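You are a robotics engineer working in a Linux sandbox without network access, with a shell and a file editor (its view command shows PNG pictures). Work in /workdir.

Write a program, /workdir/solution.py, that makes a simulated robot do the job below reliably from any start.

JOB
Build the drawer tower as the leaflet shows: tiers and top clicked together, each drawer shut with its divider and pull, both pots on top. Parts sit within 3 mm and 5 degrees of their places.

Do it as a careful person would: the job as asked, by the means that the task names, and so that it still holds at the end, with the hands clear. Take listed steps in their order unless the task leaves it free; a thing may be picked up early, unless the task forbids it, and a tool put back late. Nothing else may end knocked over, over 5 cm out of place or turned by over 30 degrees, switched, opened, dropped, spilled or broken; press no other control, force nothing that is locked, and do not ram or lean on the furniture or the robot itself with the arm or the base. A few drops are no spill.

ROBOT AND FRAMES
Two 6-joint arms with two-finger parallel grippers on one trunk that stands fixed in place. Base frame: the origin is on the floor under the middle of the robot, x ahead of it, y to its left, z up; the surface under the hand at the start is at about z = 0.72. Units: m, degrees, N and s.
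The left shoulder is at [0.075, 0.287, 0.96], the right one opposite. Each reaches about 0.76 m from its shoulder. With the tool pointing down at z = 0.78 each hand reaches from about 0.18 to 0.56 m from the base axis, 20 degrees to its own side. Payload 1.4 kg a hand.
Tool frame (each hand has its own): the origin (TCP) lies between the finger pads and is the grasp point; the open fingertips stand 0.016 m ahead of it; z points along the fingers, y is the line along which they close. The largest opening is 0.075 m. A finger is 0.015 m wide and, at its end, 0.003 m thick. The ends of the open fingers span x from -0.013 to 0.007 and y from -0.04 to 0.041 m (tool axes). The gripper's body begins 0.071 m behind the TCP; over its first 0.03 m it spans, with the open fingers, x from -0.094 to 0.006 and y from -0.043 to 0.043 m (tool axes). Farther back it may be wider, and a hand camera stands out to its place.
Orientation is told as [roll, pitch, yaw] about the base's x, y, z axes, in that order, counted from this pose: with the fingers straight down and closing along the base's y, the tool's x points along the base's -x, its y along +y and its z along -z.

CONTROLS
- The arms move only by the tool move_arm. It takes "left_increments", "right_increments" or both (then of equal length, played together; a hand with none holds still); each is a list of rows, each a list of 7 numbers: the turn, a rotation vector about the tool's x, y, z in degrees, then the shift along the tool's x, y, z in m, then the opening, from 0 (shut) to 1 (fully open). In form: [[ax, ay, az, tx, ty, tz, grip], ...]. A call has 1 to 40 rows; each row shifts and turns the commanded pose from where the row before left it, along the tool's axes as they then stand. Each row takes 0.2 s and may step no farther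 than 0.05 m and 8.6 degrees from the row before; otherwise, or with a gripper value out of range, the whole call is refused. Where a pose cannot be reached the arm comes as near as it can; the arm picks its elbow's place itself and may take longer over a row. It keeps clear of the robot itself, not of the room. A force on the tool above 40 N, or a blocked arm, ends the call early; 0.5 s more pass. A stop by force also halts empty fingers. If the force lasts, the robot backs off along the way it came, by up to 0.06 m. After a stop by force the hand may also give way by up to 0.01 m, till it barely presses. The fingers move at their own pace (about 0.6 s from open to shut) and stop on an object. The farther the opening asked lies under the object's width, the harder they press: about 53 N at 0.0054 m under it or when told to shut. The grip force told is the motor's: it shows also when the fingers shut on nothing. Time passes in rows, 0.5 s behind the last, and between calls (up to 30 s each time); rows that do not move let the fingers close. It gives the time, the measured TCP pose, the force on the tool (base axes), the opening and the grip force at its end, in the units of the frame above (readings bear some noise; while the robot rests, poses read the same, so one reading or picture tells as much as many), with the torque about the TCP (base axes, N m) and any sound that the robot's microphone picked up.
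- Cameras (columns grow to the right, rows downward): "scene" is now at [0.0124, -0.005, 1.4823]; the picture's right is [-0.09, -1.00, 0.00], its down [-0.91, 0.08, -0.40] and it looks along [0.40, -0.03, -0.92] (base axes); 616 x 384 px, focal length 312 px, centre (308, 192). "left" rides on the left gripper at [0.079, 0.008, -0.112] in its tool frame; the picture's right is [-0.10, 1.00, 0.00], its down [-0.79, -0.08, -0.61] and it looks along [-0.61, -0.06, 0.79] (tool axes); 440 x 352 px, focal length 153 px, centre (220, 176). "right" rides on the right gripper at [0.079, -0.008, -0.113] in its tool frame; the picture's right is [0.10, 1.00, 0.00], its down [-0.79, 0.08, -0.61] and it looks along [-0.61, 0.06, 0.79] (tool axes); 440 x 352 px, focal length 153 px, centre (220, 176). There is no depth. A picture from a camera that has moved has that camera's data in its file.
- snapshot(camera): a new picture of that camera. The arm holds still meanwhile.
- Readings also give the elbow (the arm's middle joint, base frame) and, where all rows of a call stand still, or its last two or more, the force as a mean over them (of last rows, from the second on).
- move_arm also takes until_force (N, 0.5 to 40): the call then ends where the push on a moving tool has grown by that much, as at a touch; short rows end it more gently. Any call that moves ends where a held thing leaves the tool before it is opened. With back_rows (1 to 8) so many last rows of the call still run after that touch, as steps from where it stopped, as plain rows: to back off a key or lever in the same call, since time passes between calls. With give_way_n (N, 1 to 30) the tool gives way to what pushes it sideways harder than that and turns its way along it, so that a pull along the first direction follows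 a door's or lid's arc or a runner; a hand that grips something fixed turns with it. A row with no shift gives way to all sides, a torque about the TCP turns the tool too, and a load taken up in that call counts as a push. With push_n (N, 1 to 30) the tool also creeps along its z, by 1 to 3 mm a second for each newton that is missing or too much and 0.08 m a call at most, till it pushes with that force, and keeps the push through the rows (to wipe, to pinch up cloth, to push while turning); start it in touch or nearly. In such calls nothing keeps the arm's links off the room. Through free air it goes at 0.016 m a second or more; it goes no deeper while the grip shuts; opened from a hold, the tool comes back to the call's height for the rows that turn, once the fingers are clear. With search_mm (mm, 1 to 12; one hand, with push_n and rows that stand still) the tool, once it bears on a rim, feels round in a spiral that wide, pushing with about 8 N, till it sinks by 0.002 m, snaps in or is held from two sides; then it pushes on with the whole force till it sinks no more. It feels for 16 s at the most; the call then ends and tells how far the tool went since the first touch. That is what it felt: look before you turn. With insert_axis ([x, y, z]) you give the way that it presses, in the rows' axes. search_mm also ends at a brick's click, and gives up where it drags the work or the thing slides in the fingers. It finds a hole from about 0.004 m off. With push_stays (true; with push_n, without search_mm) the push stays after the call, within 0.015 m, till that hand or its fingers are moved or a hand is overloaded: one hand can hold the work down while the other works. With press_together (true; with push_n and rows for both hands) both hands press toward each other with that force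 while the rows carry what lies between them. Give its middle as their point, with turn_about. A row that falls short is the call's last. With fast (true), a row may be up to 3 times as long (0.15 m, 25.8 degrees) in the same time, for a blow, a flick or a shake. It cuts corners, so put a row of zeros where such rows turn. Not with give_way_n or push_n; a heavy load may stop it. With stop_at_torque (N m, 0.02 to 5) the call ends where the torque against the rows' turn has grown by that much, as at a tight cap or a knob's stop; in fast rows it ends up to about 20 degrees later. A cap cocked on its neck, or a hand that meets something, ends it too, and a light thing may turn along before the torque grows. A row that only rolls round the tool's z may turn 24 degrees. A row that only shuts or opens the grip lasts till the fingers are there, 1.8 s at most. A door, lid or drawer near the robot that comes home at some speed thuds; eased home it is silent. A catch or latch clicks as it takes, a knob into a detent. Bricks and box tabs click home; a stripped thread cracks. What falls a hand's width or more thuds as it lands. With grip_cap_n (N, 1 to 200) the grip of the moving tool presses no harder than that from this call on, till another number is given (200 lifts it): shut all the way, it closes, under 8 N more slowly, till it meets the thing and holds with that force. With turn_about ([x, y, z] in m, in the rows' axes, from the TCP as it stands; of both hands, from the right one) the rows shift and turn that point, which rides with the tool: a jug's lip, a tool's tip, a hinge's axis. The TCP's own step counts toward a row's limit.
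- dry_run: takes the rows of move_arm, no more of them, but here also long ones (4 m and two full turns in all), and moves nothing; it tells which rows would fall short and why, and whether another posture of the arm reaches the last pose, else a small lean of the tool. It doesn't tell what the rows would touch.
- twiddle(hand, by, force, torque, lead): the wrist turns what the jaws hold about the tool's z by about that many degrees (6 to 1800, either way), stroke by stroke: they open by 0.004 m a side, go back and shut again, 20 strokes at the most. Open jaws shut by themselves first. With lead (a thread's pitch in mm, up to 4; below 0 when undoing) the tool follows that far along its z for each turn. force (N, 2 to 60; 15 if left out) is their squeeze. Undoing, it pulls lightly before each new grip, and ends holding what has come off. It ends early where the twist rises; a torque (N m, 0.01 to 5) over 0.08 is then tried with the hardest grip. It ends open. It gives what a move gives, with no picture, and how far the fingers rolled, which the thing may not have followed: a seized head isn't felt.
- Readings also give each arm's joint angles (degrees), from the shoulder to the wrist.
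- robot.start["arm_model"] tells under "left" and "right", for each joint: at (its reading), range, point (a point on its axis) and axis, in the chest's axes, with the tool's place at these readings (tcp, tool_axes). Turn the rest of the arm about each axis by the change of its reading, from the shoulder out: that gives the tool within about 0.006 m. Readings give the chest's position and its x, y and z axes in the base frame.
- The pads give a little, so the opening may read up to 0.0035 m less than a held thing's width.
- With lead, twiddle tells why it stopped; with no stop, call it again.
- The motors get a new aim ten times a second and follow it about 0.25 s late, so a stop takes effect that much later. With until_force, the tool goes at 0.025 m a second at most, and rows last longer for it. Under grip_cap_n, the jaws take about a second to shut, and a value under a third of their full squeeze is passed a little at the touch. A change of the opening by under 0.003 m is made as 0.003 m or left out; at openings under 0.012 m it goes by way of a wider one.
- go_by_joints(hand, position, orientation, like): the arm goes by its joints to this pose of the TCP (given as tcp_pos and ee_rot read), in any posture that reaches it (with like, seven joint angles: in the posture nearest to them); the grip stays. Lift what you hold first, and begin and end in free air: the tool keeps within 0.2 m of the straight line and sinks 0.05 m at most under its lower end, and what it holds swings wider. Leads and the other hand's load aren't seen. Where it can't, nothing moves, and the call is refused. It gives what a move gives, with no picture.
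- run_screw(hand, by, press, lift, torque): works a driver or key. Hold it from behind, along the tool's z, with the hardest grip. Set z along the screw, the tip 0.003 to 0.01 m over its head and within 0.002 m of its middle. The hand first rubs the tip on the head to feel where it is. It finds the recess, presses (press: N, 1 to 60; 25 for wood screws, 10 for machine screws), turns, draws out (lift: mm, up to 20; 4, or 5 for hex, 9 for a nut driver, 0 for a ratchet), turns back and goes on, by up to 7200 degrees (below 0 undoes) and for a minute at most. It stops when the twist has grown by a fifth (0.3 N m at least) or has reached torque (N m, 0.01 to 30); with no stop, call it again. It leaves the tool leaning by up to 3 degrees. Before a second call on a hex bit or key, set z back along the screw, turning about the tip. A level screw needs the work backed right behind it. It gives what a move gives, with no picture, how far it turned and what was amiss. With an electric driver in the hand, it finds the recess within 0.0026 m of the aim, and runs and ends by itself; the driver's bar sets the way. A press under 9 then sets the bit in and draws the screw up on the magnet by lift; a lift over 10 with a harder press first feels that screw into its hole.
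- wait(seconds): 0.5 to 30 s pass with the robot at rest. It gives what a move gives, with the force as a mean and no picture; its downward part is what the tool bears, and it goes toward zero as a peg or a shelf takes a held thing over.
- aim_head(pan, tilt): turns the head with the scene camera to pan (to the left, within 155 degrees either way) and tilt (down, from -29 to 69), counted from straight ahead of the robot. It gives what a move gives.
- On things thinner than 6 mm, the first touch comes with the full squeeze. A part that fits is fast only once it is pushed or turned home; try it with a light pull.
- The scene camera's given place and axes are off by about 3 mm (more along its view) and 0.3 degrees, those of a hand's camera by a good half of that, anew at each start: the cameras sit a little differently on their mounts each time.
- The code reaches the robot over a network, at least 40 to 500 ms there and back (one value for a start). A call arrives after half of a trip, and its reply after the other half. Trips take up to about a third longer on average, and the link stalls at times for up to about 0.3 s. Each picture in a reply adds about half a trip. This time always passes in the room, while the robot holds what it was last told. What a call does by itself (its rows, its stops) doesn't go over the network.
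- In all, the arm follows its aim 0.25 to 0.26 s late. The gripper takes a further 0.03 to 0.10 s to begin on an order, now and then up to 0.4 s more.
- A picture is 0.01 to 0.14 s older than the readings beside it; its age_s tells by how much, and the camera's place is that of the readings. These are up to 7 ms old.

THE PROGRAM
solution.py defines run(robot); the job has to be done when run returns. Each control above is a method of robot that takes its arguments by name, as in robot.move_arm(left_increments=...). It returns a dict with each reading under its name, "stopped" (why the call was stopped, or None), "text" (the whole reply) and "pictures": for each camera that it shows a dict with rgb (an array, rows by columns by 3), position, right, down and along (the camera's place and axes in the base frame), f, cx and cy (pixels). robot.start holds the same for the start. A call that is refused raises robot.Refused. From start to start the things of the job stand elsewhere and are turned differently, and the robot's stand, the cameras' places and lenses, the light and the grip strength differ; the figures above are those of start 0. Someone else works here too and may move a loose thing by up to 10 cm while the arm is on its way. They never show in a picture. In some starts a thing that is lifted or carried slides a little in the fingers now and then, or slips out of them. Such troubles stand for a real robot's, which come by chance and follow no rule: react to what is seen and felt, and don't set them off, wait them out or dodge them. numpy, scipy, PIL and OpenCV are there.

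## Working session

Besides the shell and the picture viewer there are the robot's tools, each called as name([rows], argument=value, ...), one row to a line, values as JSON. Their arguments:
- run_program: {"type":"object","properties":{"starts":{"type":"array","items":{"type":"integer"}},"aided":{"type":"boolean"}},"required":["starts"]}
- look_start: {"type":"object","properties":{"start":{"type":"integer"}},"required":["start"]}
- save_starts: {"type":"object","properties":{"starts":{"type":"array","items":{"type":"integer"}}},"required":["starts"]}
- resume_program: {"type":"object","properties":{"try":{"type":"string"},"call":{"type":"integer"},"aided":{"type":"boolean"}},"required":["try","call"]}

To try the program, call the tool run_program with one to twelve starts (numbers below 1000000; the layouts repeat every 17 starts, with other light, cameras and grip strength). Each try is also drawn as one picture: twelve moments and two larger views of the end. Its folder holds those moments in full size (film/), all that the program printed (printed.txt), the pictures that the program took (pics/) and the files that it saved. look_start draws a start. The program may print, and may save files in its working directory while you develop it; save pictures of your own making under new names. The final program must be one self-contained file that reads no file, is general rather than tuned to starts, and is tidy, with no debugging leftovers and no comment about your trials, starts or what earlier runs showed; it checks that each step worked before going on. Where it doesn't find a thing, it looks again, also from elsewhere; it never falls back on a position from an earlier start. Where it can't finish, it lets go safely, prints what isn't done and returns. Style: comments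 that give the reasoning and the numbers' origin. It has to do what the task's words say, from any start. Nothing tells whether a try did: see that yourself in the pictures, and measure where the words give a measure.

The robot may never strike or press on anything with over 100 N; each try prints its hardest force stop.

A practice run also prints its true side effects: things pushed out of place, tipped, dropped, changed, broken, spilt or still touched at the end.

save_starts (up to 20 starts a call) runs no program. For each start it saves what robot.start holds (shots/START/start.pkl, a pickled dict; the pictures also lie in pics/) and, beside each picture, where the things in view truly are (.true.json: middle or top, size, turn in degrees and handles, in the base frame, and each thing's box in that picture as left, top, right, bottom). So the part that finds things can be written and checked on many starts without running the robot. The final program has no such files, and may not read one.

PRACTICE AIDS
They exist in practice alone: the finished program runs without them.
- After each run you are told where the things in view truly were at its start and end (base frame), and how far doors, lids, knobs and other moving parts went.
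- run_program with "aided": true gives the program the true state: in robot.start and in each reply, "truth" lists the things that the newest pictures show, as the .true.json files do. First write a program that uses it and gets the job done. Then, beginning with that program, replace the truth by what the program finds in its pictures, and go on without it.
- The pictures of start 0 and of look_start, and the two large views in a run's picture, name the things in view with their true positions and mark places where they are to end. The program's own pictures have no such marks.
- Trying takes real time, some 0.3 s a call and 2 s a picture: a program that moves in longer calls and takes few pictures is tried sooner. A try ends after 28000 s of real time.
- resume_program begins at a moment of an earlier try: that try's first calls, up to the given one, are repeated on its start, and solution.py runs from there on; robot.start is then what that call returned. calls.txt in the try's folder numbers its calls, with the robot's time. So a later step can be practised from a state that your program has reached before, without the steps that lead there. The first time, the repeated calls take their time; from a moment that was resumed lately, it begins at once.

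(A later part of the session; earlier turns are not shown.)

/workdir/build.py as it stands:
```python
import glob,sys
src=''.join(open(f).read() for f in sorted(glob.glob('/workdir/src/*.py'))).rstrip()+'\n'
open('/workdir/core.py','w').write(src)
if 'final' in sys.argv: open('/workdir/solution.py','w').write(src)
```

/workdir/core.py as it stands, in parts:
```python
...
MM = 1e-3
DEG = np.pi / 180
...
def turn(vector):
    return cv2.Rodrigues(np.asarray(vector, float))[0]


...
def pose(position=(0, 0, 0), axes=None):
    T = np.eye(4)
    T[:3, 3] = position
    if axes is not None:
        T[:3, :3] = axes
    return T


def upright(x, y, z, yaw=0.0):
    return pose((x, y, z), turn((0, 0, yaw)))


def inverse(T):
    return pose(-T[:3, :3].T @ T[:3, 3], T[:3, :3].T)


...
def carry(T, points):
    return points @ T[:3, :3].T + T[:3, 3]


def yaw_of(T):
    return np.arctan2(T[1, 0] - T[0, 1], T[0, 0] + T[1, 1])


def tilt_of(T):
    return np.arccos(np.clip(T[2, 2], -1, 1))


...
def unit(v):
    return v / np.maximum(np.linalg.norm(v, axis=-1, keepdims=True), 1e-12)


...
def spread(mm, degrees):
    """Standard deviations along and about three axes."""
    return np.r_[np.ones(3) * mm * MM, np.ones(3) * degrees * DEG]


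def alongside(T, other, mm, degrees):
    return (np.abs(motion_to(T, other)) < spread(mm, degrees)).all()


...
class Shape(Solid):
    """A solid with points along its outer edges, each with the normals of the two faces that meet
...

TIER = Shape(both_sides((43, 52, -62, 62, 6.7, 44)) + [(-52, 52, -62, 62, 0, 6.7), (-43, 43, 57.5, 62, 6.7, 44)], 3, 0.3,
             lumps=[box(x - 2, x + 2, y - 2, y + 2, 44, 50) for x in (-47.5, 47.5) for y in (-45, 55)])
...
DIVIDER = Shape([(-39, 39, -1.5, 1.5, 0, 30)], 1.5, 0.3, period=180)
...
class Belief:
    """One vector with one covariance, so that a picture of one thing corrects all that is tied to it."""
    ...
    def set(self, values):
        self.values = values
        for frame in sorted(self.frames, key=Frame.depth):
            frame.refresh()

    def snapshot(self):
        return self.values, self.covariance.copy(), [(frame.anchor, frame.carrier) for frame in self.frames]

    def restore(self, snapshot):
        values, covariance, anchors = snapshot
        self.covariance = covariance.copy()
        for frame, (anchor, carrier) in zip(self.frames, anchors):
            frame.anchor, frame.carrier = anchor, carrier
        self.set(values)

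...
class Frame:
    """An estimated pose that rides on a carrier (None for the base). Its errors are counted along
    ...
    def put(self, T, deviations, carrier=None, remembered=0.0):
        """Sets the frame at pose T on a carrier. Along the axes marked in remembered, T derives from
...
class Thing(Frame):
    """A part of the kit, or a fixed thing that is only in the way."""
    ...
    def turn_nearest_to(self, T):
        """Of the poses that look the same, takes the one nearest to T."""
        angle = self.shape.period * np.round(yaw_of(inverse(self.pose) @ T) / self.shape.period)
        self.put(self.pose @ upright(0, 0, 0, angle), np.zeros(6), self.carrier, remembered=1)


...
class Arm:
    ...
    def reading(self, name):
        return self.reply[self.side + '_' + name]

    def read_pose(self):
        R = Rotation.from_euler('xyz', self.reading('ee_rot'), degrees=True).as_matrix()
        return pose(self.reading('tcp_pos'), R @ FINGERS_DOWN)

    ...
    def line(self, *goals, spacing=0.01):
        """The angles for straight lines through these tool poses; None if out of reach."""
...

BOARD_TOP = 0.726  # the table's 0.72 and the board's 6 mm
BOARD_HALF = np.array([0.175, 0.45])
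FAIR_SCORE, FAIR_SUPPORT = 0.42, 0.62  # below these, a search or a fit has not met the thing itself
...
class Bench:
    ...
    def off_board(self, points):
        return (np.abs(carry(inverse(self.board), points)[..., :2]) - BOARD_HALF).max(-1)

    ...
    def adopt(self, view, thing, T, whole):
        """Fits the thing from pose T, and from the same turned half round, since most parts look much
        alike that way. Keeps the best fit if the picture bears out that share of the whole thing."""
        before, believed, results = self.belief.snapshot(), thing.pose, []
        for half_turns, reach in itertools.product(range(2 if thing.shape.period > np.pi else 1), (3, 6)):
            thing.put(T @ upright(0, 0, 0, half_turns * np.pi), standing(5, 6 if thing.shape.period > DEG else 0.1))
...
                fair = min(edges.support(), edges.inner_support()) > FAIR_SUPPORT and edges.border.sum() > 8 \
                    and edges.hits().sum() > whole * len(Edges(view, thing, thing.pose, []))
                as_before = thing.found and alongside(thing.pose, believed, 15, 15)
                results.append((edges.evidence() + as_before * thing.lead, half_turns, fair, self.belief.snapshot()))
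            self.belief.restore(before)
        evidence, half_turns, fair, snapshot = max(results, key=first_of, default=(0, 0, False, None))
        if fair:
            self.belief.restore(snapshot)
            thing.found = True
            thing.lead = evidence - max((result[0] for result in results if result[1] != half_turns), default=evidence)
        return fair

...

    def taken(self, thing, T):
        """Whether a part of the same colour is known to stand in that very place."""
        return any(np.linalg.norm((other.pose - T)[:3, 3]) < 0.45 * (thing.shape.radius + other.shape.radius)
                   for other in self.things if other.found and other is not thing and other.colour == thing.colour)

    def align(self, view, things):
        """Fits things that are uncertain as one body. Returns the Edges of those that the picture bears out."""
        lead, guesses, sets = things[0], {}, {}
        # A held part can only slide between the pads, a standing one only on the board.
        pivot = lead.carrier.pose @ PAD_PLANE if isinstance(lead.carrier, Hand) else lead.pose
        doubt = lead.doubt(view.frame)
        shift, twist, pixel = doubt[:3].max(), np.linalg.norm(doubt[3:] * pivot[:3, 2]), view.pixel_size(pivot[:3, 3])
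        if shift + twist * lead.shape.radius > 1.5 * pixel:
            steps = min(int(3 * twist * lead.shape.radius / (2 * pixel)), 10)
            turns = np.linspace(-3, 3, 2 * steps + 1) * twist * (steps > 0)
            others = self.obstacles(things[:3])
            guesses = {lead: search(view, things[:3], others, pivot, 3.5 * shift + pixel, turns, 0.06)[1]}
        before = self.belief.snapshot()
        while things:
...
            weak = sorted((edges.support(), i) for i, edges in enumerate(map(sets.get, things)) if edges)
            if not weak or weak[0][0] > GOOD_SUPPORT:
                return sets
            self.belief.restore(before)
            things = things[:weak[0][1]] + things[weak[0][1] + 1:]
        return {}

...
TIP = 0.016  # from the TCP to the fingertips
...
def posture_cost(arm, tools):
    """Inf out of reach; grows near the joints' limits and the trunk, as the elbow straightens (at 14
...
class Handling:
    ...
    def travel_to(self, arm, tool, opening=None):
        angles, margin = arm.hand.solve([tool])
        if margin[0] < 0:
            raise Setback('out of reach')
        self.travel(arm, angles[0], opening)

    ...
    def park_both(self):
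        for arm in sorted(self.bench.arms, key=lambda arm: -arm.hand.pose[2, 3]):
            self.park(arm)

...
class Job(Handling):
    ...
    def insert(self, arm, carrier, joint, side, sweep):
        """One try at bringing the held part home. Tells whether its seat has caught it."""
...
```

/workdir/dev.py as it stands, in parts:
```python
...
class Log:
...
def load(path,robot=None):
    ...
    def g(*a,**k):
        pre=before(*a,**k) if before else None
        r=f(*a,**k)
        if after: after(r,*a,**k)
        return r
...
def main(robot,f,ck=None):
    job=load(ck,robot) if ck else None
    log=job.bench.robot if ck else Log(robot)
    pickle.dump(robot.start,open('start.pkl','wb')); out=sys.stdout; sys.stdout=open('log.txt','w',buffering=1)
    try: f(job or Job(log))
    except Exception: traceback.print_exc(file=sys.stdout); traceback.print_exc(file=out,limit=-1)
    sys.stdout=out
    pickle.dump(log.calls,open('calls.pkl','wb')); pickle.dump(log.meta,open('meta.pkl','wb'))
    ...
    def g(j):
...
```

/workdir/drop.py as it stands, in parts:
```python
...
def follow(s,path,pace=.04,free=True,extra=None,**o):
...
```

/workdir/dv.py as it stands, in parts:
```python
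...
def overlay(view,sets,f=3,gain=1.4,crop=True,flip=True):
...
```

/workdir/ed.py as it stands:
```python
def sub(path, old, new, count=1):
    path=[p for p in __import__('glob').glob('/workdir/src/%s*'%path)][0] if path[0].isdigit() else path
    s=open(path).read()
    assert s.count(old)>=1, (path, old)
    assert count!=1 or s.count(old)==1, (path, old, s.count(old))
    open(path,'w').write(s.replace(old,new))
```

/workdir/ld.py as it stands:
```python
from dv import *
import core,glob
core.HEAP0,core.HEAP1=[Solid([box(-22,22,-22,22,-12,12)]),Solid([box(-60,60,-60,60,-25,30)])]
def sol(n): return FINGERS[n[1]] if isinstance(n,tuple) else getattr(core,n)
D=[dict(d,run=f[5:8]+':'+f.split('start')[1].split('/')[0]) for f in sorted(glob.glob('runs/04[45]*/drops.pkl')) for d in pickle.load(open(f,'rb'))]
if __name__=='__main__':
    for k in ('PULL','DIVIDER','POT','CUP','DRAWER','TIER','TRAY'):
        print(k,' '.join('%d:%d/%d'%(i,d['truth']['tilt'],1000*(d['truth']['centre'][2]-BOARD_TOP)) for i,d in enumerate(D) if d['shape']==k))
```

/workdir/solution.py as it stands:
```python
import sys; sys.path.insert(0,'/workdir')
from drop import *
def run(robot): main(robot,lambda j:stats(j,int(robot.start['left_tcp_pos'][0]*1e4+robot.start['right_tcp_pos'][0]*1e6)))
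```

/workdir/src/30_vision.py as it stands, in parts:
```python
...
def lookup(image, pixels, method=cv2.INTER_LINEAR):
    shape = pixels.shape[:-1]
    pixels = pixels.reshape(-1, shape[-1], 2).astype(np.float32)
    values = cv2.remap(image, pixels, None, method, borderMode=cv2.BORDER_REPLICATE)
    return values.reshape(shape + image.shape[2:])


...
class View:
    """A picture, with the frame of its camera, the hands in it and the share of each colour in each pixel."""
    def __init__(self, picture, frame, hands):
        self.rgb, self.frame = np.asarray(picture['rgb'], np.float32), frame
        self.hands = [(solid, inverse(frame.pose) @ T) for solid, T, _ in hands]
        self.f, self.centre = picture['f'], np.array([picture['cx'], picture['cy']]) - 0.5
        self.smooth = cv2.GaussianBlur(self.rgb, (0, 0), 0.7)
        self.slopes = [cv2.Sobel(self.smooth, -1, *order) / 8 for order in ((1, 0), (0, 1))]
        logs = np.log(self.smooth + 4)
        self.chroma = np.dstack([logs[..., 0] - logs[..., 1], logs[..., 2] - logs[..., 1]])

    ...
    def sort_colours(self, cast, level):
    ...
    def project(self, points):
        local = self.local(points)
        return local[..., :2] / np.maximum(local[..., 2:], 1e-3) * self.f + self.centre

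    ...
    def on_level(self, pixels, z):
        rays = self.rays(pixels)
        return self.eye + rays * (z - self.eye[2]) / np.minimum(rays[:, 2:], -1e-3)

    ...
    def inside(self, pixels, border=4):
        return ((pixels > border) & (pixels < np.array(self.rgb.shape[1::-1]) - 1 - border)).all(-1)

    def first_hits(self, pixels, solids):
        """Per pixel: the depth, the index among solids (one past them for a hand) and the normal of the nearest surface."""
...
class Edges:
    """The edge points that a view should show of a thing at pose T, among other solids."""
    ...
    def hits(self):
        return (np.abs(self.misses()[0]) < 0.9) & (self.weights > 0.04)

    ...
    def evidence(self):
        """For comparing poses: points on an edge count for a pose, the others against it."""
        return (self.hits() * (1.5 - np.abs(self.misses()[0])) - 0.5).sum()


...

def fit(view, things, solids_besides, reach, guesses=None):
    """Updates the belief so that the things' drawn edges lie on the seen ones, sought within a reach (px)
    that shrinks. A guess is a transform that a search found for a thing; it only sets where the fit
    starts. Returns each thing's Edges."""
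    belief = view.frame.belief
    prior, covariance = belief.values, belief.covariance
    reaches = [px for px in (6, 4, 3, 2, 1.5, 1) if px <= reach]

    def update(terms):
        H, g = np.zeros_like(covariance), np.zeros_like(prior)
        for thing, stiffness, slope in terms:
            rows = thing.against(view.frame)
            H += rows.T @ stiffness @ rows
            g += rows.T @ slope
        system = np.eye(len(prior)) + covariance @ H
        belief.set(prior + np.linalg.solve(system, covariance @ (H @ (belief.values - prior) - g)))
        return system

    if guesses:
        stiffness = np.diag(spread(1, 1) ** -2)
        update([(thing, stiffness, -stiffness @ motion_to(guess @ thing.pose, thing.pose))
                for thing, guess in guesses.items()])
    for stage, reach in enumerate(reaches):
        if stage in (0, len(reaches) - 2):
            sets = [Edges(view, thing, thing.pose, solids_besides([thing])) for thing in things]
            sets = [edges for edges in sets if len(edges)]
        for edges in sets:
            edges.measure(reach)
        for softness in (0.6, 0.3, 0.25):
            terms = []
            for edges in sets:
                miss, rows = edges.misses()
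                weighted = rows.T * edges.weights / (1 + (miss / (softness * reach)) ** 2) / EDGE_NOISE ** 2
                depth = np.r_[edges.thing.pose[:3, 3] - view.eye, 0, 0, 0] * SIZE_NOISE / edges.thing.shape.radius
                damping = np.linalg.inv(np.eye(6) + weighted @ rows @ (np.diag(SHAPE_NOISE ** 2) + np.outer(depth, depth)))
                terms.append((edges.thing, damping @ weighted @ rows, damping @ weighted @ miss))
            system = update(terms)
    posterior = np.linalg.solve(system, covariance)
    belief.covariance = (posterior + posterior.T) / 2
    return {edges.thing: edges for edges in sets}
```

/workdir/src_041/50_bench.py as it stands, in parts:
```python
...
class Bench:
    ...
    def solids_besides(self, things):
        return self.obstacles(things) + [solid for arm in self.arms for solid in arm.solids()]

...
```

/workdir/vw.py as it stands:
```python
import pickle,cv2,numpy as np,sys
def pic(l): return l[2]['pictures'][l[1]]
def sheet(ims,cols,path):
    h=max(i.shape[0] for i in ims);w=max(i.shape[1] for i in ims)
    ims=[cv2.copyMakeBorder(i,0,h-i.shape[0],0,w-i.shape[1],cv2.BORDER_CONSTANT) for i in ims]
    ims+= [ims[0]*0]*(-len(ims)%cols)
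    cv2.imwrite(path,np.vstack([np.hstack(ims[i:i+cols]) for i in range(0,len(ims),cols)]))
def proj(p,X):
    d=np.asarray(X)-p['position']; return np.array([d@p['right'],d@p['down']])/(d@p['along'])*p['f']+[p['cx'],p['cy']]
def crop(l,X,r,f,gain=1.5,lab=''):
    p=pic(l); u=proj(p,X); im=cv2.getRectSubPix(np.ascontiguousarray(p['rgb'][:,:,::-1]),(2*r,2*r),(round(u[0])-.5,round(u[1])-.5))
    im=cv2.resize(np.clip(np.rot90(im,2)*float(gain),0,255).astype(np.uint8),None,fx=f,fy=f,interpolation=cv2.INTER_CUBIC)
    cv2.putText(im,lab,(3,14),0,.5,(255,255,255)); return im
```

```bash
cd /workdir; python3 - <<'E'
from ed import sub
sub('30','''def fit(view, things, solids_besides, reach, guesses=None):
    """Updates the belief so that the things' drawn edges lie on the seen ones, sought within a reach (px)
    that shrinks. A guess is a transform that a search found for a thing; it only sets where the fit
    starts. Returns each thing's Edges."""
    belief = view.frame.belief
''','''class Patch:
    """Where a view shows a colour, and where that says little: behind the solids, before one of the
    same colour, and before whatever lies beyond the board."""

    def __init__(self, view, colour, solids, off_board):
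        rows, columns = view.rgb.shape[:2]
        pixels = np.dstack(np.meshgrid(np.arange(0, columns, 2), np.arange(0, rows, 2))).reshape(-1, 2)
        depth, owner, _ = view.first_hits(pixels, solids)
        vague = np.where(owner < 0, off_board(view.on_level(pixels, BOARD_TOP)) > 0,
                         np.array([other == colour for _, _, other in solids] + [False])[owner])
        self.view, self.known = view, np.c_[np.minimum(depth, 9), vague].reshape(-1, (columns + 1) // 2, 2).astype(np.float32)
        self.gap = cv2.distanceTransform((view.share[colour] < 0.5).astype(np.uint8), cv2.DIST_L2, 5)

    def misfit(self, points):
        """For each row of points: how badly they keep within the patch."""
        pixels, reach = self.view.project(points), np.linalg.norm(points - self.view.eye, axis=-1)
        known = lookup(self.known, pixels / 2, cv2.INTER_NEAREST)
        hidden = (reach > known[..., 0] + 2 * MM) | ~self.view.inside(pixels, 0)
        return np.where(hidden, 0.4, np.log1p(lookup(self.gap, pixels) * reach / self.view.f / (2 * MM)) + 0.3 * known[..., 1]).mean(-1)


def tumble(patches, shape, middles):
    """Turns the shape any way at each of these places, and jiggles each try, ever more gently, into
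    the patches. Returns the best poses that are unlike each other."""
    random, count = np.random.default_rng(0), len(middles)
    points = random.permutation(shape.outline)[:80] - shape.middle
    turns, costs = Rotation.random(count, random).as_matrix(), np.full(count, np.inf)
    for size in np.geomspace(0.5, 0.02, 70):
        new_turns = Rotation.from_rotvec(random.normal(0, size, (count, 3)) * random.random((count, 1))).as_matrix() @ turns
        new_middles = middles + random.normal(0, size * (shape.radius / 2 + 0.015), (count, 3)) * random.random((count, 1))
        world = points @ new_turns.swapaxes(1, 2) + new_middles[:, None]
        new_costs = sum(patch.misfit(world) for patch in patches) + np.maximum(TABLE_TOP - world[..., 2].min(1), 0) / 0.01
        better = new_costs < costs
        turns[better], middles[better], costs[better] = new_turns[better], new_middles[better], new_costs[better]
    poses = []
    for i in np.argsort(costs):
        T = pose(middles[i] - turns[i] @ shape.middle, turns[i])
        if len(poses) < 24 and not any(alongside(T, nearest_alike(shape, other, T), 0.4 * shape.radius / MM, 20) for other in poses):
            poses.append(T)
    return poses


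def fit(views, things, solids_besides, reach, guesses=None):
    """Updates the belief so that the things' drawn edges lie on the seen ones, sought within a reach (px)
    that shrinks. A guess is a transform that a search found for a thing; it only sets where the fit
    starts. Returns the Edges of each thing in each view."""
    belief = views[0].frame.belief
''')
sub('30','''        for thing, stiffness, slope in terms:
            rows''','''        for view, thing, stiffness, slope in terms:
            rows''')
sub('30','update([(thing, stiffness, -stiffness','update([(views[0], thing, stiffness, -stiffness')
sub('30','solids_besides([thing])) for thing in things]','solids_besides([thing])) for view in views for thing in things]')
sub('30','edges.thing.pose[:3, 3] - view.eye, 0','edges.thing.pose[:3, 3] - edges.view.eye, 0')
sub('30','terms.append((edges.thing,','terms.append((edges.view, edges.thing,')
sub('30','    return {edges.thing: edges for edges in sets}\n','    return sets\n')
sub('50','            if edges := fit(view, [thing], self.obstacles, reach).get(thing):','            for edges in fit([view], [thing], self.obstacles, reach):')
sub('50','sets = fit(view, things, self.obstacles, 4 if guesses else 3, guesses)','sets = {edges.thing: edges for edges in fit([view], things, self.obstacles, 4 if guesses else 3, guesses)}')
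sub('50',"BOARD_TOP = 0.726  # the table's 0.72 and the board's 6 mm\n","")
sub('20','''TIER = Shape(''','''def nearest_alike(shape, T, other):
    """Of the poses that a shape's symmetry makes the same as T, the one nearest to the other."""
    return T @ upright(0, 0, 0, shape.period * np.round(yaw_of(inverse(T) @ other) / shape.period))


TABLE_TOP, BOARD_TOP = 0.72, 0.726  # the work board is 6 mm thick
TIER = Shape(''')
sub('25','''        """Of the poses that look the same, takes the one nearest to T."""
        angle = self.shape.period * np.round(yaw_of(inverse(self.pose) @ T) / self.shape.period)
        self.put(self.pose @ upright(0, 0, 0, angle), np.zeros(6), self.carrier, remembered=1)
''','''        self.put(nearest_alike(self.shape, self.pose, T), np.zeros(6), self.carrier, remembered=1)
''')
sub('50','''    def taken(self, thing, T):''','''    def locate(self, views, thing, spot):
        """Finds how a fallen part lies from several views, the first of which shows it over a spot.
        The cameras have moved on since, so this is worked out in a belief of its own."""
        scratch, others = Belief(), self.obstacles([thing])
        double = Thing(scratch, thing.name, thing.shape, thing.colour)
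        for view in views:
            view.frame = Frame(scratch, view.eye_pose, spread(0.7, 0.2))
        scratch.set(scratch.values)
        before, results = scratch.snapshot(), []
        middles = spot + np.linspace(0, 0.05, 1500)[:, None] * unit(views[0].eye - spot)
        for T in tumble([Patch(view, thing.colour, others, self.off_board) for view in views], thing.shape, middles):
            scratch.restore(before)
            double.put(T, spread(5, 10))
            sets = fit(views, [double], lambda _: others, 6)
            results.append((sum(edges.evidence() for edges in sets), double.pose, sets and
                            np.concatenate([edges.hits()[edges.border] for edges in sets]).mean()))
        return results, scratch, double

    def taken(self, thing, T):''')
sub('30','''        self.hands = [''','''        self.eye_pose = frame.pose
        self.hands = [''')
E
python3 build.py; cat > t28.py <<'E'
from ld import *
from multiprocessing import Pool
import sys
class B(Bench):
    def __init__(s,d): s.board=d['board']; s.ob=[(sol(n),T,c) for n,T,c in d['solids']]
    def obstacles(s,besides=()): return s.ob
def views_of(d):
    vs=[]
    for w in d['views']:
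        v=View(dict(rgb=w['rgb'],f=w['f'],cx=w['centre'][0]+.5,cy=w['centre'][1]+.5),SimpleNamespace(pose=w['pose']),[]); v.hands=[(sol(n),T) for n,T in w['hands']]; v.sort_colours(*w['light']); vs.append(v)
    return vs
def one(i):
    d=D[i]; b=B(d); vs=views_of(d); t=SimpleNamespace(name=d['name'],shape=sol(d['shape']),colour=d['colour']); t0=time.time()
    c=np.array(d['truth']['centre']); spot=c-unit(vs[0].eye-c)*min(.03,c[2]-BOARD_TOP)+np.random.default_rng(i).normal(0,.15*t.shape.radius,3)*(1,1,0)
    res,scratch,dbl=b.locate(vs,t,spot)
    k=int(np.argmax([r[0] for r in res])); ev,T,sup=res[k]
    rival=max([r[0] for r in res if not alongside(T,nearest_alike(t.shape,r[1],T),8,20)],default=0)
    e=(carry(T,t.shape.middle)-c)/MM; dt=tilt_of(T)/DEG-d['truth']['tilt']
    dbl.put(T,spread(1,1)); sets=fit(vs,[dbl],b.obstacles,1.5)
    pickle.dump([overlay(e.view,[e],3 if t.shape.radius<.05 else 2) for e in sets],open('v/d%d.pkl'%i,'wb'))
    return '%s%2d %-7s tilt %3d rank %2d ev %4d rival %4d sup %.2f err %s %d  %.0fs'%('!' if np.abs(e).max()>3.5 or abs(dt)>6 else ' ',i,d['shape'],d['truth']['tilt'],k,ev,rival,sup,e.round().astype(int),dt,time.time()-t0)
if __name__=='__main__':
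    for r in Pool(2).imap(one,eval(sys.argv[1])): print(r,flush=True)
E
nproc; export OMP_NUM_THREADS=1 OPENBLAS_NUM_THREADS=1; timeout 570 python3 t28.py 'range(50)'
```

```text
2
! 0 CUP     tilt   0 rank  0 ev  489 rival  320 sup 0.99 err [-6 -1  0] 0  5s
! 1 DIVIDER tilt   0 rank  2 ev  538 rival  505 sup 0.93 err [-4 -1  0] 179  4s
  2 DIVIDER tilt  90 rank  1 ev  502 rival  480 sup 0.98 err [-3 -2  0] -2  4s
  3 DIVIDER tilt  90 rank 23 ev  315 rival  285 sup 0.98 err [ 3  1 -2] -4  3s
  4 DIVIDER tilt  61 rank 19 ev  441 rival  330 sup 0.98 err [-3  0 -2] -3  4s
! 5 PULL    tilt   0 rank 10 ev  476 rival  406 sup 0.90 err [-3  0  2] 114  5s
! 6 PULL    tilt   0 rank 21 ev  372 rival  340 sup 0.83 err [ 1 -1  2] 61  5s
  7 DIVIDER tilt  81 rank 15 ev  495 rival  184 sup 0.96 err [ 2 -1  2] -4  4s
! 8 PULL    tilt   0 rank  9 ev  331 rival  313 sup 0.89 err [ 2 -1 -2] 102  5s
  9 DIVIDER tilt  95 rank 15 ev  594 rival  594 sup 0.99 err [ 3 -2  1] 0  4s
 10 POT     tilt   0 rank 10 ev  498 rival  328 sup 0.87 err [ 2 -2  0] 0  5s
 11 TIER    tilt   0 rank  0 ev  872 rival  547 sup 0.94 err [ 2 -1  1] 0  6s
 12 TIER    tilt  19 rank  0 ev  868 rival  318 sup 0.99 err [ 2 -1  0] 0  5s
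 13 DRAWER  tilt  37 rank  2 ev 1045 rival  820 sup 0.97 err [ 2 -1  1] 0  6s
 14 TRAY    tilt   2 rank  1 ev 1376 rival 1126 sup 0.96 err [ 3 -1  1] 0  6s
!15 DIVIDER tilt  90 rank 14 ev  485 rival  458 sup 0.96 err [-4 -1 -2] -1  4s
!16 DIVIDER tilt  71 rank 16 ev  555 rival  523 sup 0.96 err [-5 -1  1] 1  4s
!17 DIVIDER tilt  90 rank 17 ev  585 rival  545 sup 0.96 err [-4  0 -1] -9  3s
!18 PULL    tilt   0 rank 15 ev  195 rival  187 sup 0.86 err [-4  1  1] 105  5s
!19 TRAY    tilt   0 rank  0 ev  920 rival  718 sup 0.90 err [-4 -2  1] 0  6s
 20 DRAWER  tilt   0 rank  5 ev  754 rival  604 sup 0.93 err [-2 -3  0] 0  5s
!21 TIER    tilt   0 rank  0 ev  910 rival  559 sup 0.96 err [-4 -2  0] 0  6s
!22 TIER    tilt  32 rank  6 ev  969 rival  676 sup 0.98 err [-5 -2  1] 0  5s
!23 PULL    tilt 180 rank  1 ev  337 rival  303 sup 0.87 err [-4  1 -2] -85  5s
!24 DIVIDER tilt  82 rank 15 ev  548 rival  521 sup 0.99 err [-4 -1 -1] 0  4s
!25 POT     tilt  90 rank  1 ev  381 rival  362 sup 0.89 err [-4 -1  0] 0  5s
!26 DIVIDER tilt  82 rank 10 ev  568 rival  562 sup 0.99 err [-4  0  0] 15  4s
!27 DIVIDER tilt  95 rank  4 ev  507 rival  490 sup 0.97 err [-4  0 -2] -9  4s
 28 DRAWER  tilt  33 rank 13 ev  890 rival  662 sup 1.00 err [-3 -1  1] 1  5s
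!29 DRAWER  tilt   0 rank 17 ev 1042 rival  831 sup 0.96 err [-6  0  0] 0  5s
 30 TIER    tilt   0 rank  0 ev  661 rival  398 sup 0.97 err [-2 -1  1] 0  5s
 31 TIER    tilt   0 rank  6 ev  957 rival  628 sup 0.95 err [-3 -2  2] 0  5s
!32 CUP     tilt  61 rank  4 ev  398 rival  348 sup 0.91 err [ 5  6 -1] 0  5s
!33 PULL    tilt   0 rank 12 ev  314 rival  313 sup 0.82 err [5 6 0] 83  4s
!34 DIVIDER tilt  36 rank  0 ev    4 rival    0 sup 0.52 err [ -1  -4 -36] 25  3s
!35 DIVIDER tilt   0 rank 20 ev  485 rival  481 sup 0.98 err [5 6 1] 179  4s
!36 POT     tilt  90 rank 13 ev  419 rival  323 sup 0.98 err [6 7 3] 2  5s
!37 TIER    tilt  26 rank 23 ev  982 rival  619 sup 1.00 err [3 7 0] 0  5s
!38 DRAWER  tilt  20 rank  7 ev 1110 rival  910 sup 0.99 err [5 7 1] 0  5s
!39 DRAWER  tilt  27 rank 18 ev  296 rival  169 sup 0.82 err [ 5  5 -7] -5  5s
!40 TRAY    tilt   0 rank 18 ev 1278 rival 1102 sup 0.92 err [6 7 2] 0  5s/workdir/core.py:1134: RuntimeWarning: Mean of empty slice.
  np.concatenate([edges.hits()[edges.border] for edges in sets]).mean()))
numpy/_core/_methods.py:144: RuntimeWarning: invalid value encountered in scalar divide
  ret = ret.dtype.type(ret / rcount)
/workdir/core.py:1134: RuntimeWarning: Mean of empty slice.
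  np.concatenate([edges.hits()[edges.border] for edges in sets]).mean()))
numpy/_core/_methods.py:144: RuntimeWarning: invalid value encountered in scalar divide
  ret = ret.dtype.type(ret / rcount)
multiprocessing.pool.RemoteTraceback: 
"""
Traceback (most recent call last):
  File "/workdir/t28.py", line 21, in one
    return '%s%2d %-7s tilt %3d rank %2d ev %4d rival %4d sup %.2f err %s %d  %.0fs'%('!' if np.abs(e).max()>3.5 or abs(dt)>6 else ' ',i,d['shape'],d['truth']['tilt'],k,ev,rival,sup,e.round().astype(int),dt,time.time()-t0)
           ~~~~~~~~~~~~~~~~~~~~~~~~~~~~~~~~~~~~~~~~~~~~~~~~~~~~~~~~~~~~~~~~~~~~~~~~~^~~~~~~~~~~~~~~~~~~~~~~~~~~~~~~~~~~~~~~~~~~~~~~~~~~~~~~~~~~~~~~~~~~~~~~~~~~~~~~~~~~~~~~~~~~~~~~~~~~~~~~~~~~~~~~~~~~~~~~~~~~~~~~~~~~~~~~~~~
TypeError: must be real number, not list
"""

The above exception was the direct cause of the following exception:

Traceback (most recent call last):
  File "/workdir/t28.py", line 23, in <module>
    for r in Pool(2).imap(one,eval(sys.argv[1])): print(r,flush=True)
             ~~~~~~~~~~~~^^^^^^^^^^^^^^^^^^^^^^^
TypeError: must be real number, not list
```

```bash
cd /workdir; cat > sd.py <<'E'
import pickle,sys,cv2
from vw import sheet
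ims=[]
for i in sys.argv[1].split(','):
    row=pickle.load(open('v/d%s.pkl'%i,'rb'))[-3:]; sz=int(sys.argv[2])
    for im in row:
        k=sz/max(im.shape[:2]); im=cv2.resize(im,None,fx=k,fy=k); cv2.putText(im,i,(2,12),0,.45,(255,255,255)); ims.append(im)
sheet(ims,int(sys.argv[3]),'v/a.png')
E
python3 sd.py 5,6,8,18,23,33,26,17 170 6
```

```text
(no output)
```

View /workdir/v/a.png

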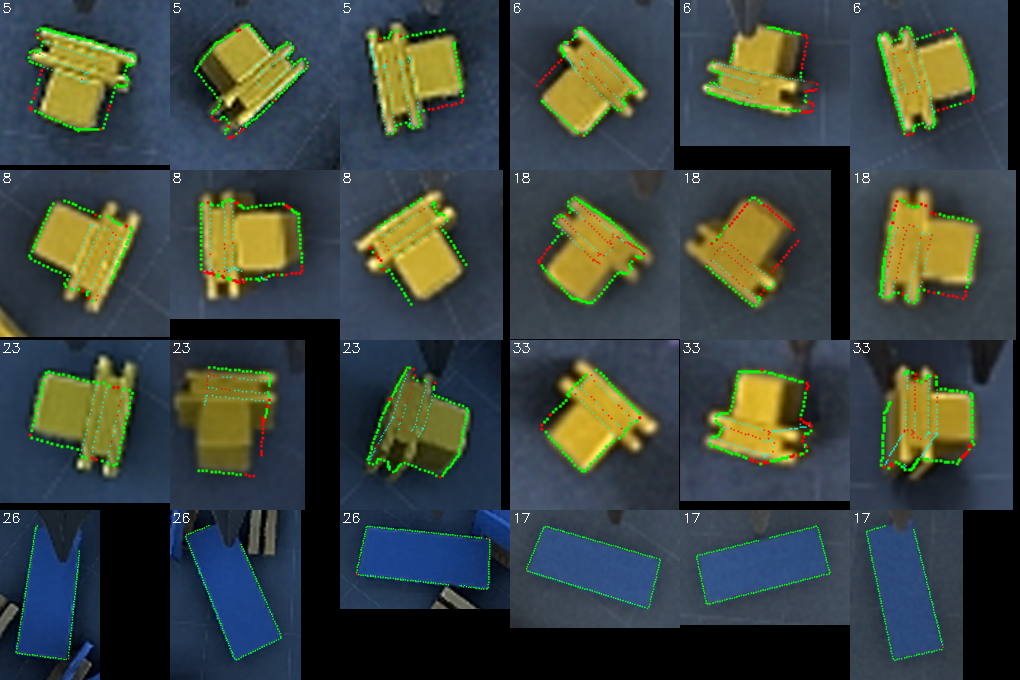

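```bash
cd /workdir; python3 - <<'E'
from ed import sub
sub('30','''        """For each row of points: how badly they keep within the patch."""''','''        """For each row of points: how badly they keep within the patch, and how little of it they fill."""''')
sub('30','''        return np.where(hidden, 0.4, np.log1p(lookup(self.gap, pixels) * reach / self.view.f / (2 * MM)) + 0.3 * known[..., 1]).mean(-1)
''','''        size = reach / self.view.f
        outside = np.where(hidden, 0.4, np.log1p(lookup(self.gap, pixels) * size / (2 * MM)) + 0.3 * known[..., 1])
        offsets = (pixels - pixels.mean(1, keepdims=True)) * size[..., None]
        return outside.mean(1) - FILL * np.log(np.linalg.det(offsets.swapaxes(1, 2) @ offsets))
''')
sub('30','class Patch:','FILL = float(__import__("os").environ.get("FILL", 0.05))\n\n\nclass Patch:')
sub('50','''            results.append((sum(edges.evidence() for edges in sets), double.pose, sets and
                            np.concatenate([edges.hits()[edges.border] for edges in sets]).mean()))''','''            support = sum(edges.hits()[edges.border].sum() for edges in sets) / max(sum(edges.border.sum() for edges in sets), 60)
            results.append((sum(edges.evidence() for edges in sets), double.pose, support))''')
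E
python3 build.py; sed -i "s/np.abs(e).max()>3.5 or abs(dt)>6/np.abs(e).max()>8 or min(abs(dt),abs(180-tilt_of(T)\/DEG-d['truth']['tilt']) if t.shape in (DIVIDER,PULL) else 99)>6/" t28.py; export OMP_NUM_THREADS=1 OPENBLAS_NUM_THREADS=1; for f in 0.04 0.1 0.2; do echo FILL $f; FILL=$f python3 t28.py '[5,6,8,18,23,33,25,26,39,34,41,42,44,47,49]'; done
```

```text
FILL 0.04
! 5 PULL    tilt   0 rank  9 ev  434 rival  413 sup 0.94 err [-3  0  2] 110  6s
! 6 PULL    tilt   0 rank  1 ev  360 rival  297 sup 0.91 err [ 2 -2  3] 68  6s
! 8 PULL    tilt   0 rank  7 ev  355 rival  321 sup 0.85 err [ 2 -2 -2] 106  5s
!18 PULL    tilt   0 rank  4 ev  187 rival  183 sup 0.82 err [-4  0  0] 73  6s
!23 PULL    tilt 180 rank  1 ev  337 rival  290 sup 0.87 err [-4  1 -2] -85  5s
!33 PULL    tilt   0 rank 11 ev  314 rival  314 sup 0.82 err [5 6 0] 83  5s
 25 POT     tilt  90 rank  1 ev  381 rival  366 sup 0.89 err [-4 -1  0] 0  6s
 26 DIVIDER tilt  82 rank  9 ev  570 rival  563 sup 0.99 err [-4 -1  1] 15  4s
 39 DRAWER  tilt  27 rank  5 ev  830 rival  702 sup 0.97 err [3 6 0] 0  6s
!34 DIVIDER tilt  36 rank  1 ev    0 rival    0 sup 0.00 err [ 29  25 -39] 46  3s
!41 TIER    tilt   0 rank  3 ev    0 rival    0 sup 0.00 err [-14  20  23] 7  5s
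 42 POT     tilt   0 rank  8 ev  340 rival  219 sup 0.76 err [-4  2  2] 2  6s
 44 DIVIDER tilt  90 rank 18 ev  345 rival  344 sup 0.86 err [-4  1  1] 2  4s
 47 TRAY    tilt  45 rank 22 ev 1335 rival 1132 sup 0.99 err [-4  1  2] 0  7s
!49 TIER    tilt  10 rank 14 ev  122 rival   63 sup 0.65 err [-34 106  -3] -7  5s
FILL 0.1
! 5 PULL    tilt   0 rank  0 ev  398 rival  340 sup 0.95 err [-3 -1  1] 88  6s
! 6 PULL    tilt   0 rank 11 ev  372 rival  369 sup 0.87 err [ 2 -2  4] 122  6s
! 8 PULL    tilt   0 rank  9 ev  344 rival  321 sup 0.85 err [ 2 -2 -2] 106  6s
 18 PULL    tilt   0 rank 20 ev  302 rival  197 sup 0.92 err [-4 -1  2] 179  6s
 23 PULL    tilt 180 rank 22 ev  452 rival  418 sup 0.94 err [-4 -1  0] -179  6s
 33 PULL    tilt   0 rank 23 ev  435 rival  399 sup 0.91 err [5 6 0] 1  6s
 25 POT     tilt  90 rank  1 ev  380 rival  315 sup 0.87 err [-4 -1  0] 0  6s
 26 DIVIDER tilt  82 rank  7 ev  571 rival  567 sup 0.99 err [-4 -1  1] 15  4s
 39 DRAWER  tilt  27 rank 20 ev  886 rival  702 sup 0.97 err [3 6 1] 0  6s
!34 DIVIDER tilt  36 rank  0 ev    0 rival    0 sup 0.00 err [ 29  25 -39] 46  3s
!41 TIER    tilt   0 rank  5 ev    0 rival    0 sup 0.00 err [-10  20  22] 16  5s
 42 POT     tilt   0 rank  7 ev  355 rival  219 sup 0.79 err [-4  1  1] 2  6s
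 44 DIVIDER tilt  90 rank  3 ev  373 rival  354 sup 0.87 err [-3  0  2] 2  4s
 47 TRAY    tilt  45 rank  1 ev 1328 rival 1127 sup 0.99 err [-3  1  1] 0  7s
!49 TIER    tilt  10 rank 13 ev  122 rival   62 sup 0.65 err [-34 106  -3] -7  5s
FILL 0.2
  5 PULL    tilt   0 rank 19 ev  432 rival  393 sup 0.98 err [-4  0  0] 1  6s
  6 PULL    tilt   0 rank 10 ev  345 rival  333 sup 0.91 err [ 2 -2  1] 1  6s
  8 PULL    tilt   0 rank  5 ev  401 rival  370 sup 0.98 err [ 2 -2  0] 0  6s
 18 PULL    tilt   0 rank  1 ev  326 rival  308 sup 0.93 err [-4 -1  0] 179  6s
 23 PULL    tilt 180 rank 11 ev  465 rival  425 sup 0.95 err [-4 -1  0] -179  6s
 33 PULL    tilt   0 rank  2 ev  444 rival  408 sup 0.92 err [5 6 0] 1  6s
 25 POT     tilt  90 rank  1 ev  380 rival  313 sup 0.87 err [-4 -1  0] 0  6s
 26 DIVIDER tilt  82 rank 11 ev  570 rival  569 sup 0.99 err [-4 -1  1] 15  4s
 39 DRAWER  tilt  27 rank 12 ev  883 rival  733 sup 0.98 err [ 3  6 -1] 1  6s
!34 DIVIDER tilt  36 rank  0 ev    0 rival    0 sup 0.00 err [ 29  30 -42] 62  3s
!41 TIER    tilt   0 rank  8 ev    0 rival   -1 sup 0.00 err [-9 21 19] 7  6s
 42 POT     tilt   0 rank 23 ev  359 rival  237 sup 0.78 err [-3  1  0] 2  6s
 44 DIVIDER tilt  90 rank  1 ev  372 rival  352 sup 0.86 err [-3  0  2] 2  4s
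 47 TRAY    tilt  45 rank  0 ev 1330 rival 1134 sup 0.98 err [-3  1  1] 0  7s
!49 TIER    tilt  10 rank  9 ev  122 rival   74 sup 0.65 err [-34 106  -3] -7  6s
```

```bash
cd /workdir; sed -i 's/^FILL = .*/FILL = 0.2/' src/30_vision.py; python3 build.py; cat > x2.py <<'E'
from dev import *
def f(j):
    b=j.bench; L,R=b.arms; j.park_both()
    gB=[g for g in j.planner.grasps[DIVIDER] if abs(g.pose[0,3]-.008)<1e-4 and g.pose[0,0]<-.99][0]
    best=None
    for s in (1,-1):
        RA=np.c_[X,-s*Z,s*Y]; A=pose(np.array([-.032,0,.015])-TIP*RA[:,2],RA)
        for yaw,roll,x in itertools.product(np.arange(12)*30*DEG,np.radians([-60,-45,-30,30,45,60]),(.3,.36,.42)):
            T=pose((x,0,.9),turn(yaw*Z)@turn(roll*X)); c=posture_cost(R,np.array([T@A,pose(-.07*T[:3,0])@T@A]))+posture_cost(L,np.array([T@gB.pose]))
            if best is None or c.max()<best[0]: best=c.max(),T,A,yaw/DEG,roll/DEG
    _,T,A,*r=best; print(best[0],r,T[:3,3])
    j.travel_to(L,T@gB.pose,.017); j.parked.add(L)
    j.travel_to(R,pose(-.07*T[:3,0])@T@A,.03)
    for d in (.05,.04,.03,.02,.01,0,-.008):
        ok=R.follow(R.line(pose(-d*T[:3,0])@T@A),pace=.01); print(d,ok,(inverse(L.read_pose())@R.read_pose())[:3,3],R.reading('wrist_force'))
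        if not ok: break
    cv2.imwrite('a.png',b.robot.snapshot(camera='scene')['pictures']['scene']['rgb'][:,:,::-1]); cv2.imwrite('b.png',b.robot.snapshot(camera='left')['pictures']['left']['rgb'][::-1,::-1,::-1])
E
cat > solution.py <<'E'
import sys; sys.path.insert(0,'/workdir')
from x2 import *
def run(robot): main(robot,f)
E
```

```text
(no output)
```

run_program(starts=[2], aided=true)

```text
start 2: the program ran to its end; ended at 24 s after 13 calls; force stops 0; side effects: none; picture: runs/046_start2/film.png
truly, at the start (base frame, m): drawer tier middle [0.522, 0.004, 0.751], turned -91.0 degrees; drawer pull middle [0.339, -0.223, 0.736], turned -103.0 degrees; small drawer middle [0.336, 0.172, 0.743], turned -139.0 degrees; drawer divider middle [0.571, -0.297, 0.741], turned -91.0 degrees; drawer pull middle [0.291, -0.215, 0.736], turned -63.0 degrees; small drawer middle [0.346, -0.047, 0.743], turned -87.0 degrees; drawer divider middle [0.519, -0.296, 0.741], turned -91.0 degrees; drawer divider middle [0.467, -0.295, 0.741], turned -91.0 degrees; drawer pull middle [0.32, -0.308, 0.736], turned 21.0 degrees; small drawer middle [0.336, 0.401, 0.743], turned 151.0 degrees; pen cup middle [0.404, -0.189, 0.756], turned -79.0 degrees; clip pot middle [0.358, 0.063, 0.743], turned -79.0 degrees; drawer tier middle [0.573, 0.354, 0.751], turned -96.0 degrees; drawer tier middle [0.497, 0.149, 0.751], turned 83.0 degrees; top tray middle [0.531, -0.137, 0.736], turned -81.0 degrees; work board middle [0.452, 0.006, 0.727], turned -91.0 degrees
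truly, at the end (base frame, m): drawer tier middle [0.522, 0.004, 0.751], turned -91.0 degrees; drawer pull middle [0.339, -0.223, 0.736], turned -103.0 degrees; small drawer middle [0.336, 0.172, 0.743], turned -139.0 degrees; drawer divider middle [0.571, -0.297, 0.741], turned -91.0 degrees; drawer pull middle [0.291, -0.215, 0.736], turned -63.0 degrees; small drawer middle [0.346, -0.047, 0.743], turned -87.0 degrees; drawer divider middle [0.519, -0.296, 0.741], turned -91.0 degrees; drawer divider middle [0.467, -0.295, 0.741], turned -91.0 degrees; drawer pull middle [0.32, -0.308, 0.736], turned 21.0 degrees; small drawer middle [0.336, 0.401, 0.743], turned 151.0 degrees; pen cup middle [0.404, -0.189, 0.756], turned -79.0 degrees; clip pot middle [0.358, 0.063, 0.743], turned -79.0 degrees; drawer tier middle [0.573, 0.354, 0.751], turned -96.0 degrees; drawer tier middle [0.497, 0.149, 0.751], turned 83.0 degrees; top tray middle [0.531, -0.137, 0.736], turned -81.0 degrees; work board middle [0.452, 0.006, 0.727], turned -91.0 degrees
```

```bash
cd /workdir; cat runs/046*/log.txt | cut -c1-300; python3 -c "
from vw import *; import glob
d=glob.glob('runs/046*')[0]; sheet([cv2.imread(d+'/a.png'),cv2.imread(d+'/b.png')],2,'v/a.png')"
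```

```text
0.0 [np.float64(330.0), np.float64(-59.99999999999999)] [0.3 0.  0.9]
0.05 True [ 0.09  -0.014  0.015] [1.2, 2.9, 1.5]
0.04 True [ 0.08  -0.014  0.015] [-0.7, 2.5, 0.1]
0.03 True [ 0.07  -0.014  0.016] [-0.9, 2.9, 2.5]
0.02 True [ 0.059 -0.014  0.016] [-2.4, -0.8, 0.5]
0.01 True [ 0.049 -0.014  0.017] [0.2, 0.5, 0.3]
0 True [ 0.038 -0.012  0.017] [-1.2, 0.4, 0.8]
-0.008 True [ 0.031 -0.013  0.015] [-1.1, -0.1, -0.9]
```

```bash
cd /workdir && ls && wc -l src/*.py && cat build.py mk.sh
```

```text
__pycache__
a1.py
a2.py
bel.py
build.py
c1.pkl
c1.py
c2.py
cl.py
core.py
core_old.py
dev.py
drop.py
dv.py
dv_old.py
ed.py
fp.py
full.py
g1.pkl
g1.py
g2.py
g3.py
geo.py
kin.py
lay.py
ld.py
lg.sh
lk.py
ls.sh
mk.sh
mt.py
pics
r1.py
r1_38_226.pkl
r1_38_228.pkl
r1_38_229.pkl
r1_38_230.pkl
r1_38_232.pkl
r1_38_233.pkl
r2.py
r3.py
r4.py
r5.py
r6.py
r7.py
r8.py
raw.py
rp.py
rt.py
runs
sc.py
sd.py
shots
sm.sh
so.py
sol_042.py
solution.py
src
src_040
src_041
start0
t1.py
t10.py
t11.py
t12.py
t13.py
t14.py
t15.py
t16.py
t17.py
t18.py
t19.py
t2.py
t20.py
t21.py
t22.py
t23.py
t24.out
t24.py
t25.py
t26.py
t27.py
t28.py
t3.py
t4.py
t5.py
t6.py
t7.py
t8.py
t8_0.pkl
t8_1.pkl
t9.py
v
vw.py
x1.py
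x2.py
xl.py
   113 src/10_geometry.py
   141 src/20_shapes.py
   114 src/25_belief.py
   333 src/30_vision.py
   274 src/40_arm.py
   253 src/50_bench.py
   316 src/60_planner.py
   253 src/70_handling.py
   413 src/80_job.py
  2210 total
import glob,sys
src=''.join(open(f).read() for f in sorted(glob.glob('/workdir/src/*.py'))).rstrip()+'\n'
open('/workdir/core.py','w').write(src)
if 'final' in sys.argv: open('/workdir/solution.py','w').write(src)
#!/bin/bash
# mk.sh [RUN:start ck [fails]] : dev solution.py, from the start or from a checkpoint (prints try and call)
cd /workdir; python3 build.py
if [ -n "$1" ]; then r=${1%%:*}; s=${1#*:}; d=runs/$(printf %03d $r)_start$s; ck="'/workdir/$d/ck_$2.pkl'"; grep "checkpoint $2 " $d/log.txt; else ck=None; fi
cat > solution.py <<F
import sys; sys.path.insert(0,'/workdir')
from dev import *
FAILS[0]=${3:-4}
def run(robot): main(robot,whole,$ck)
F
```

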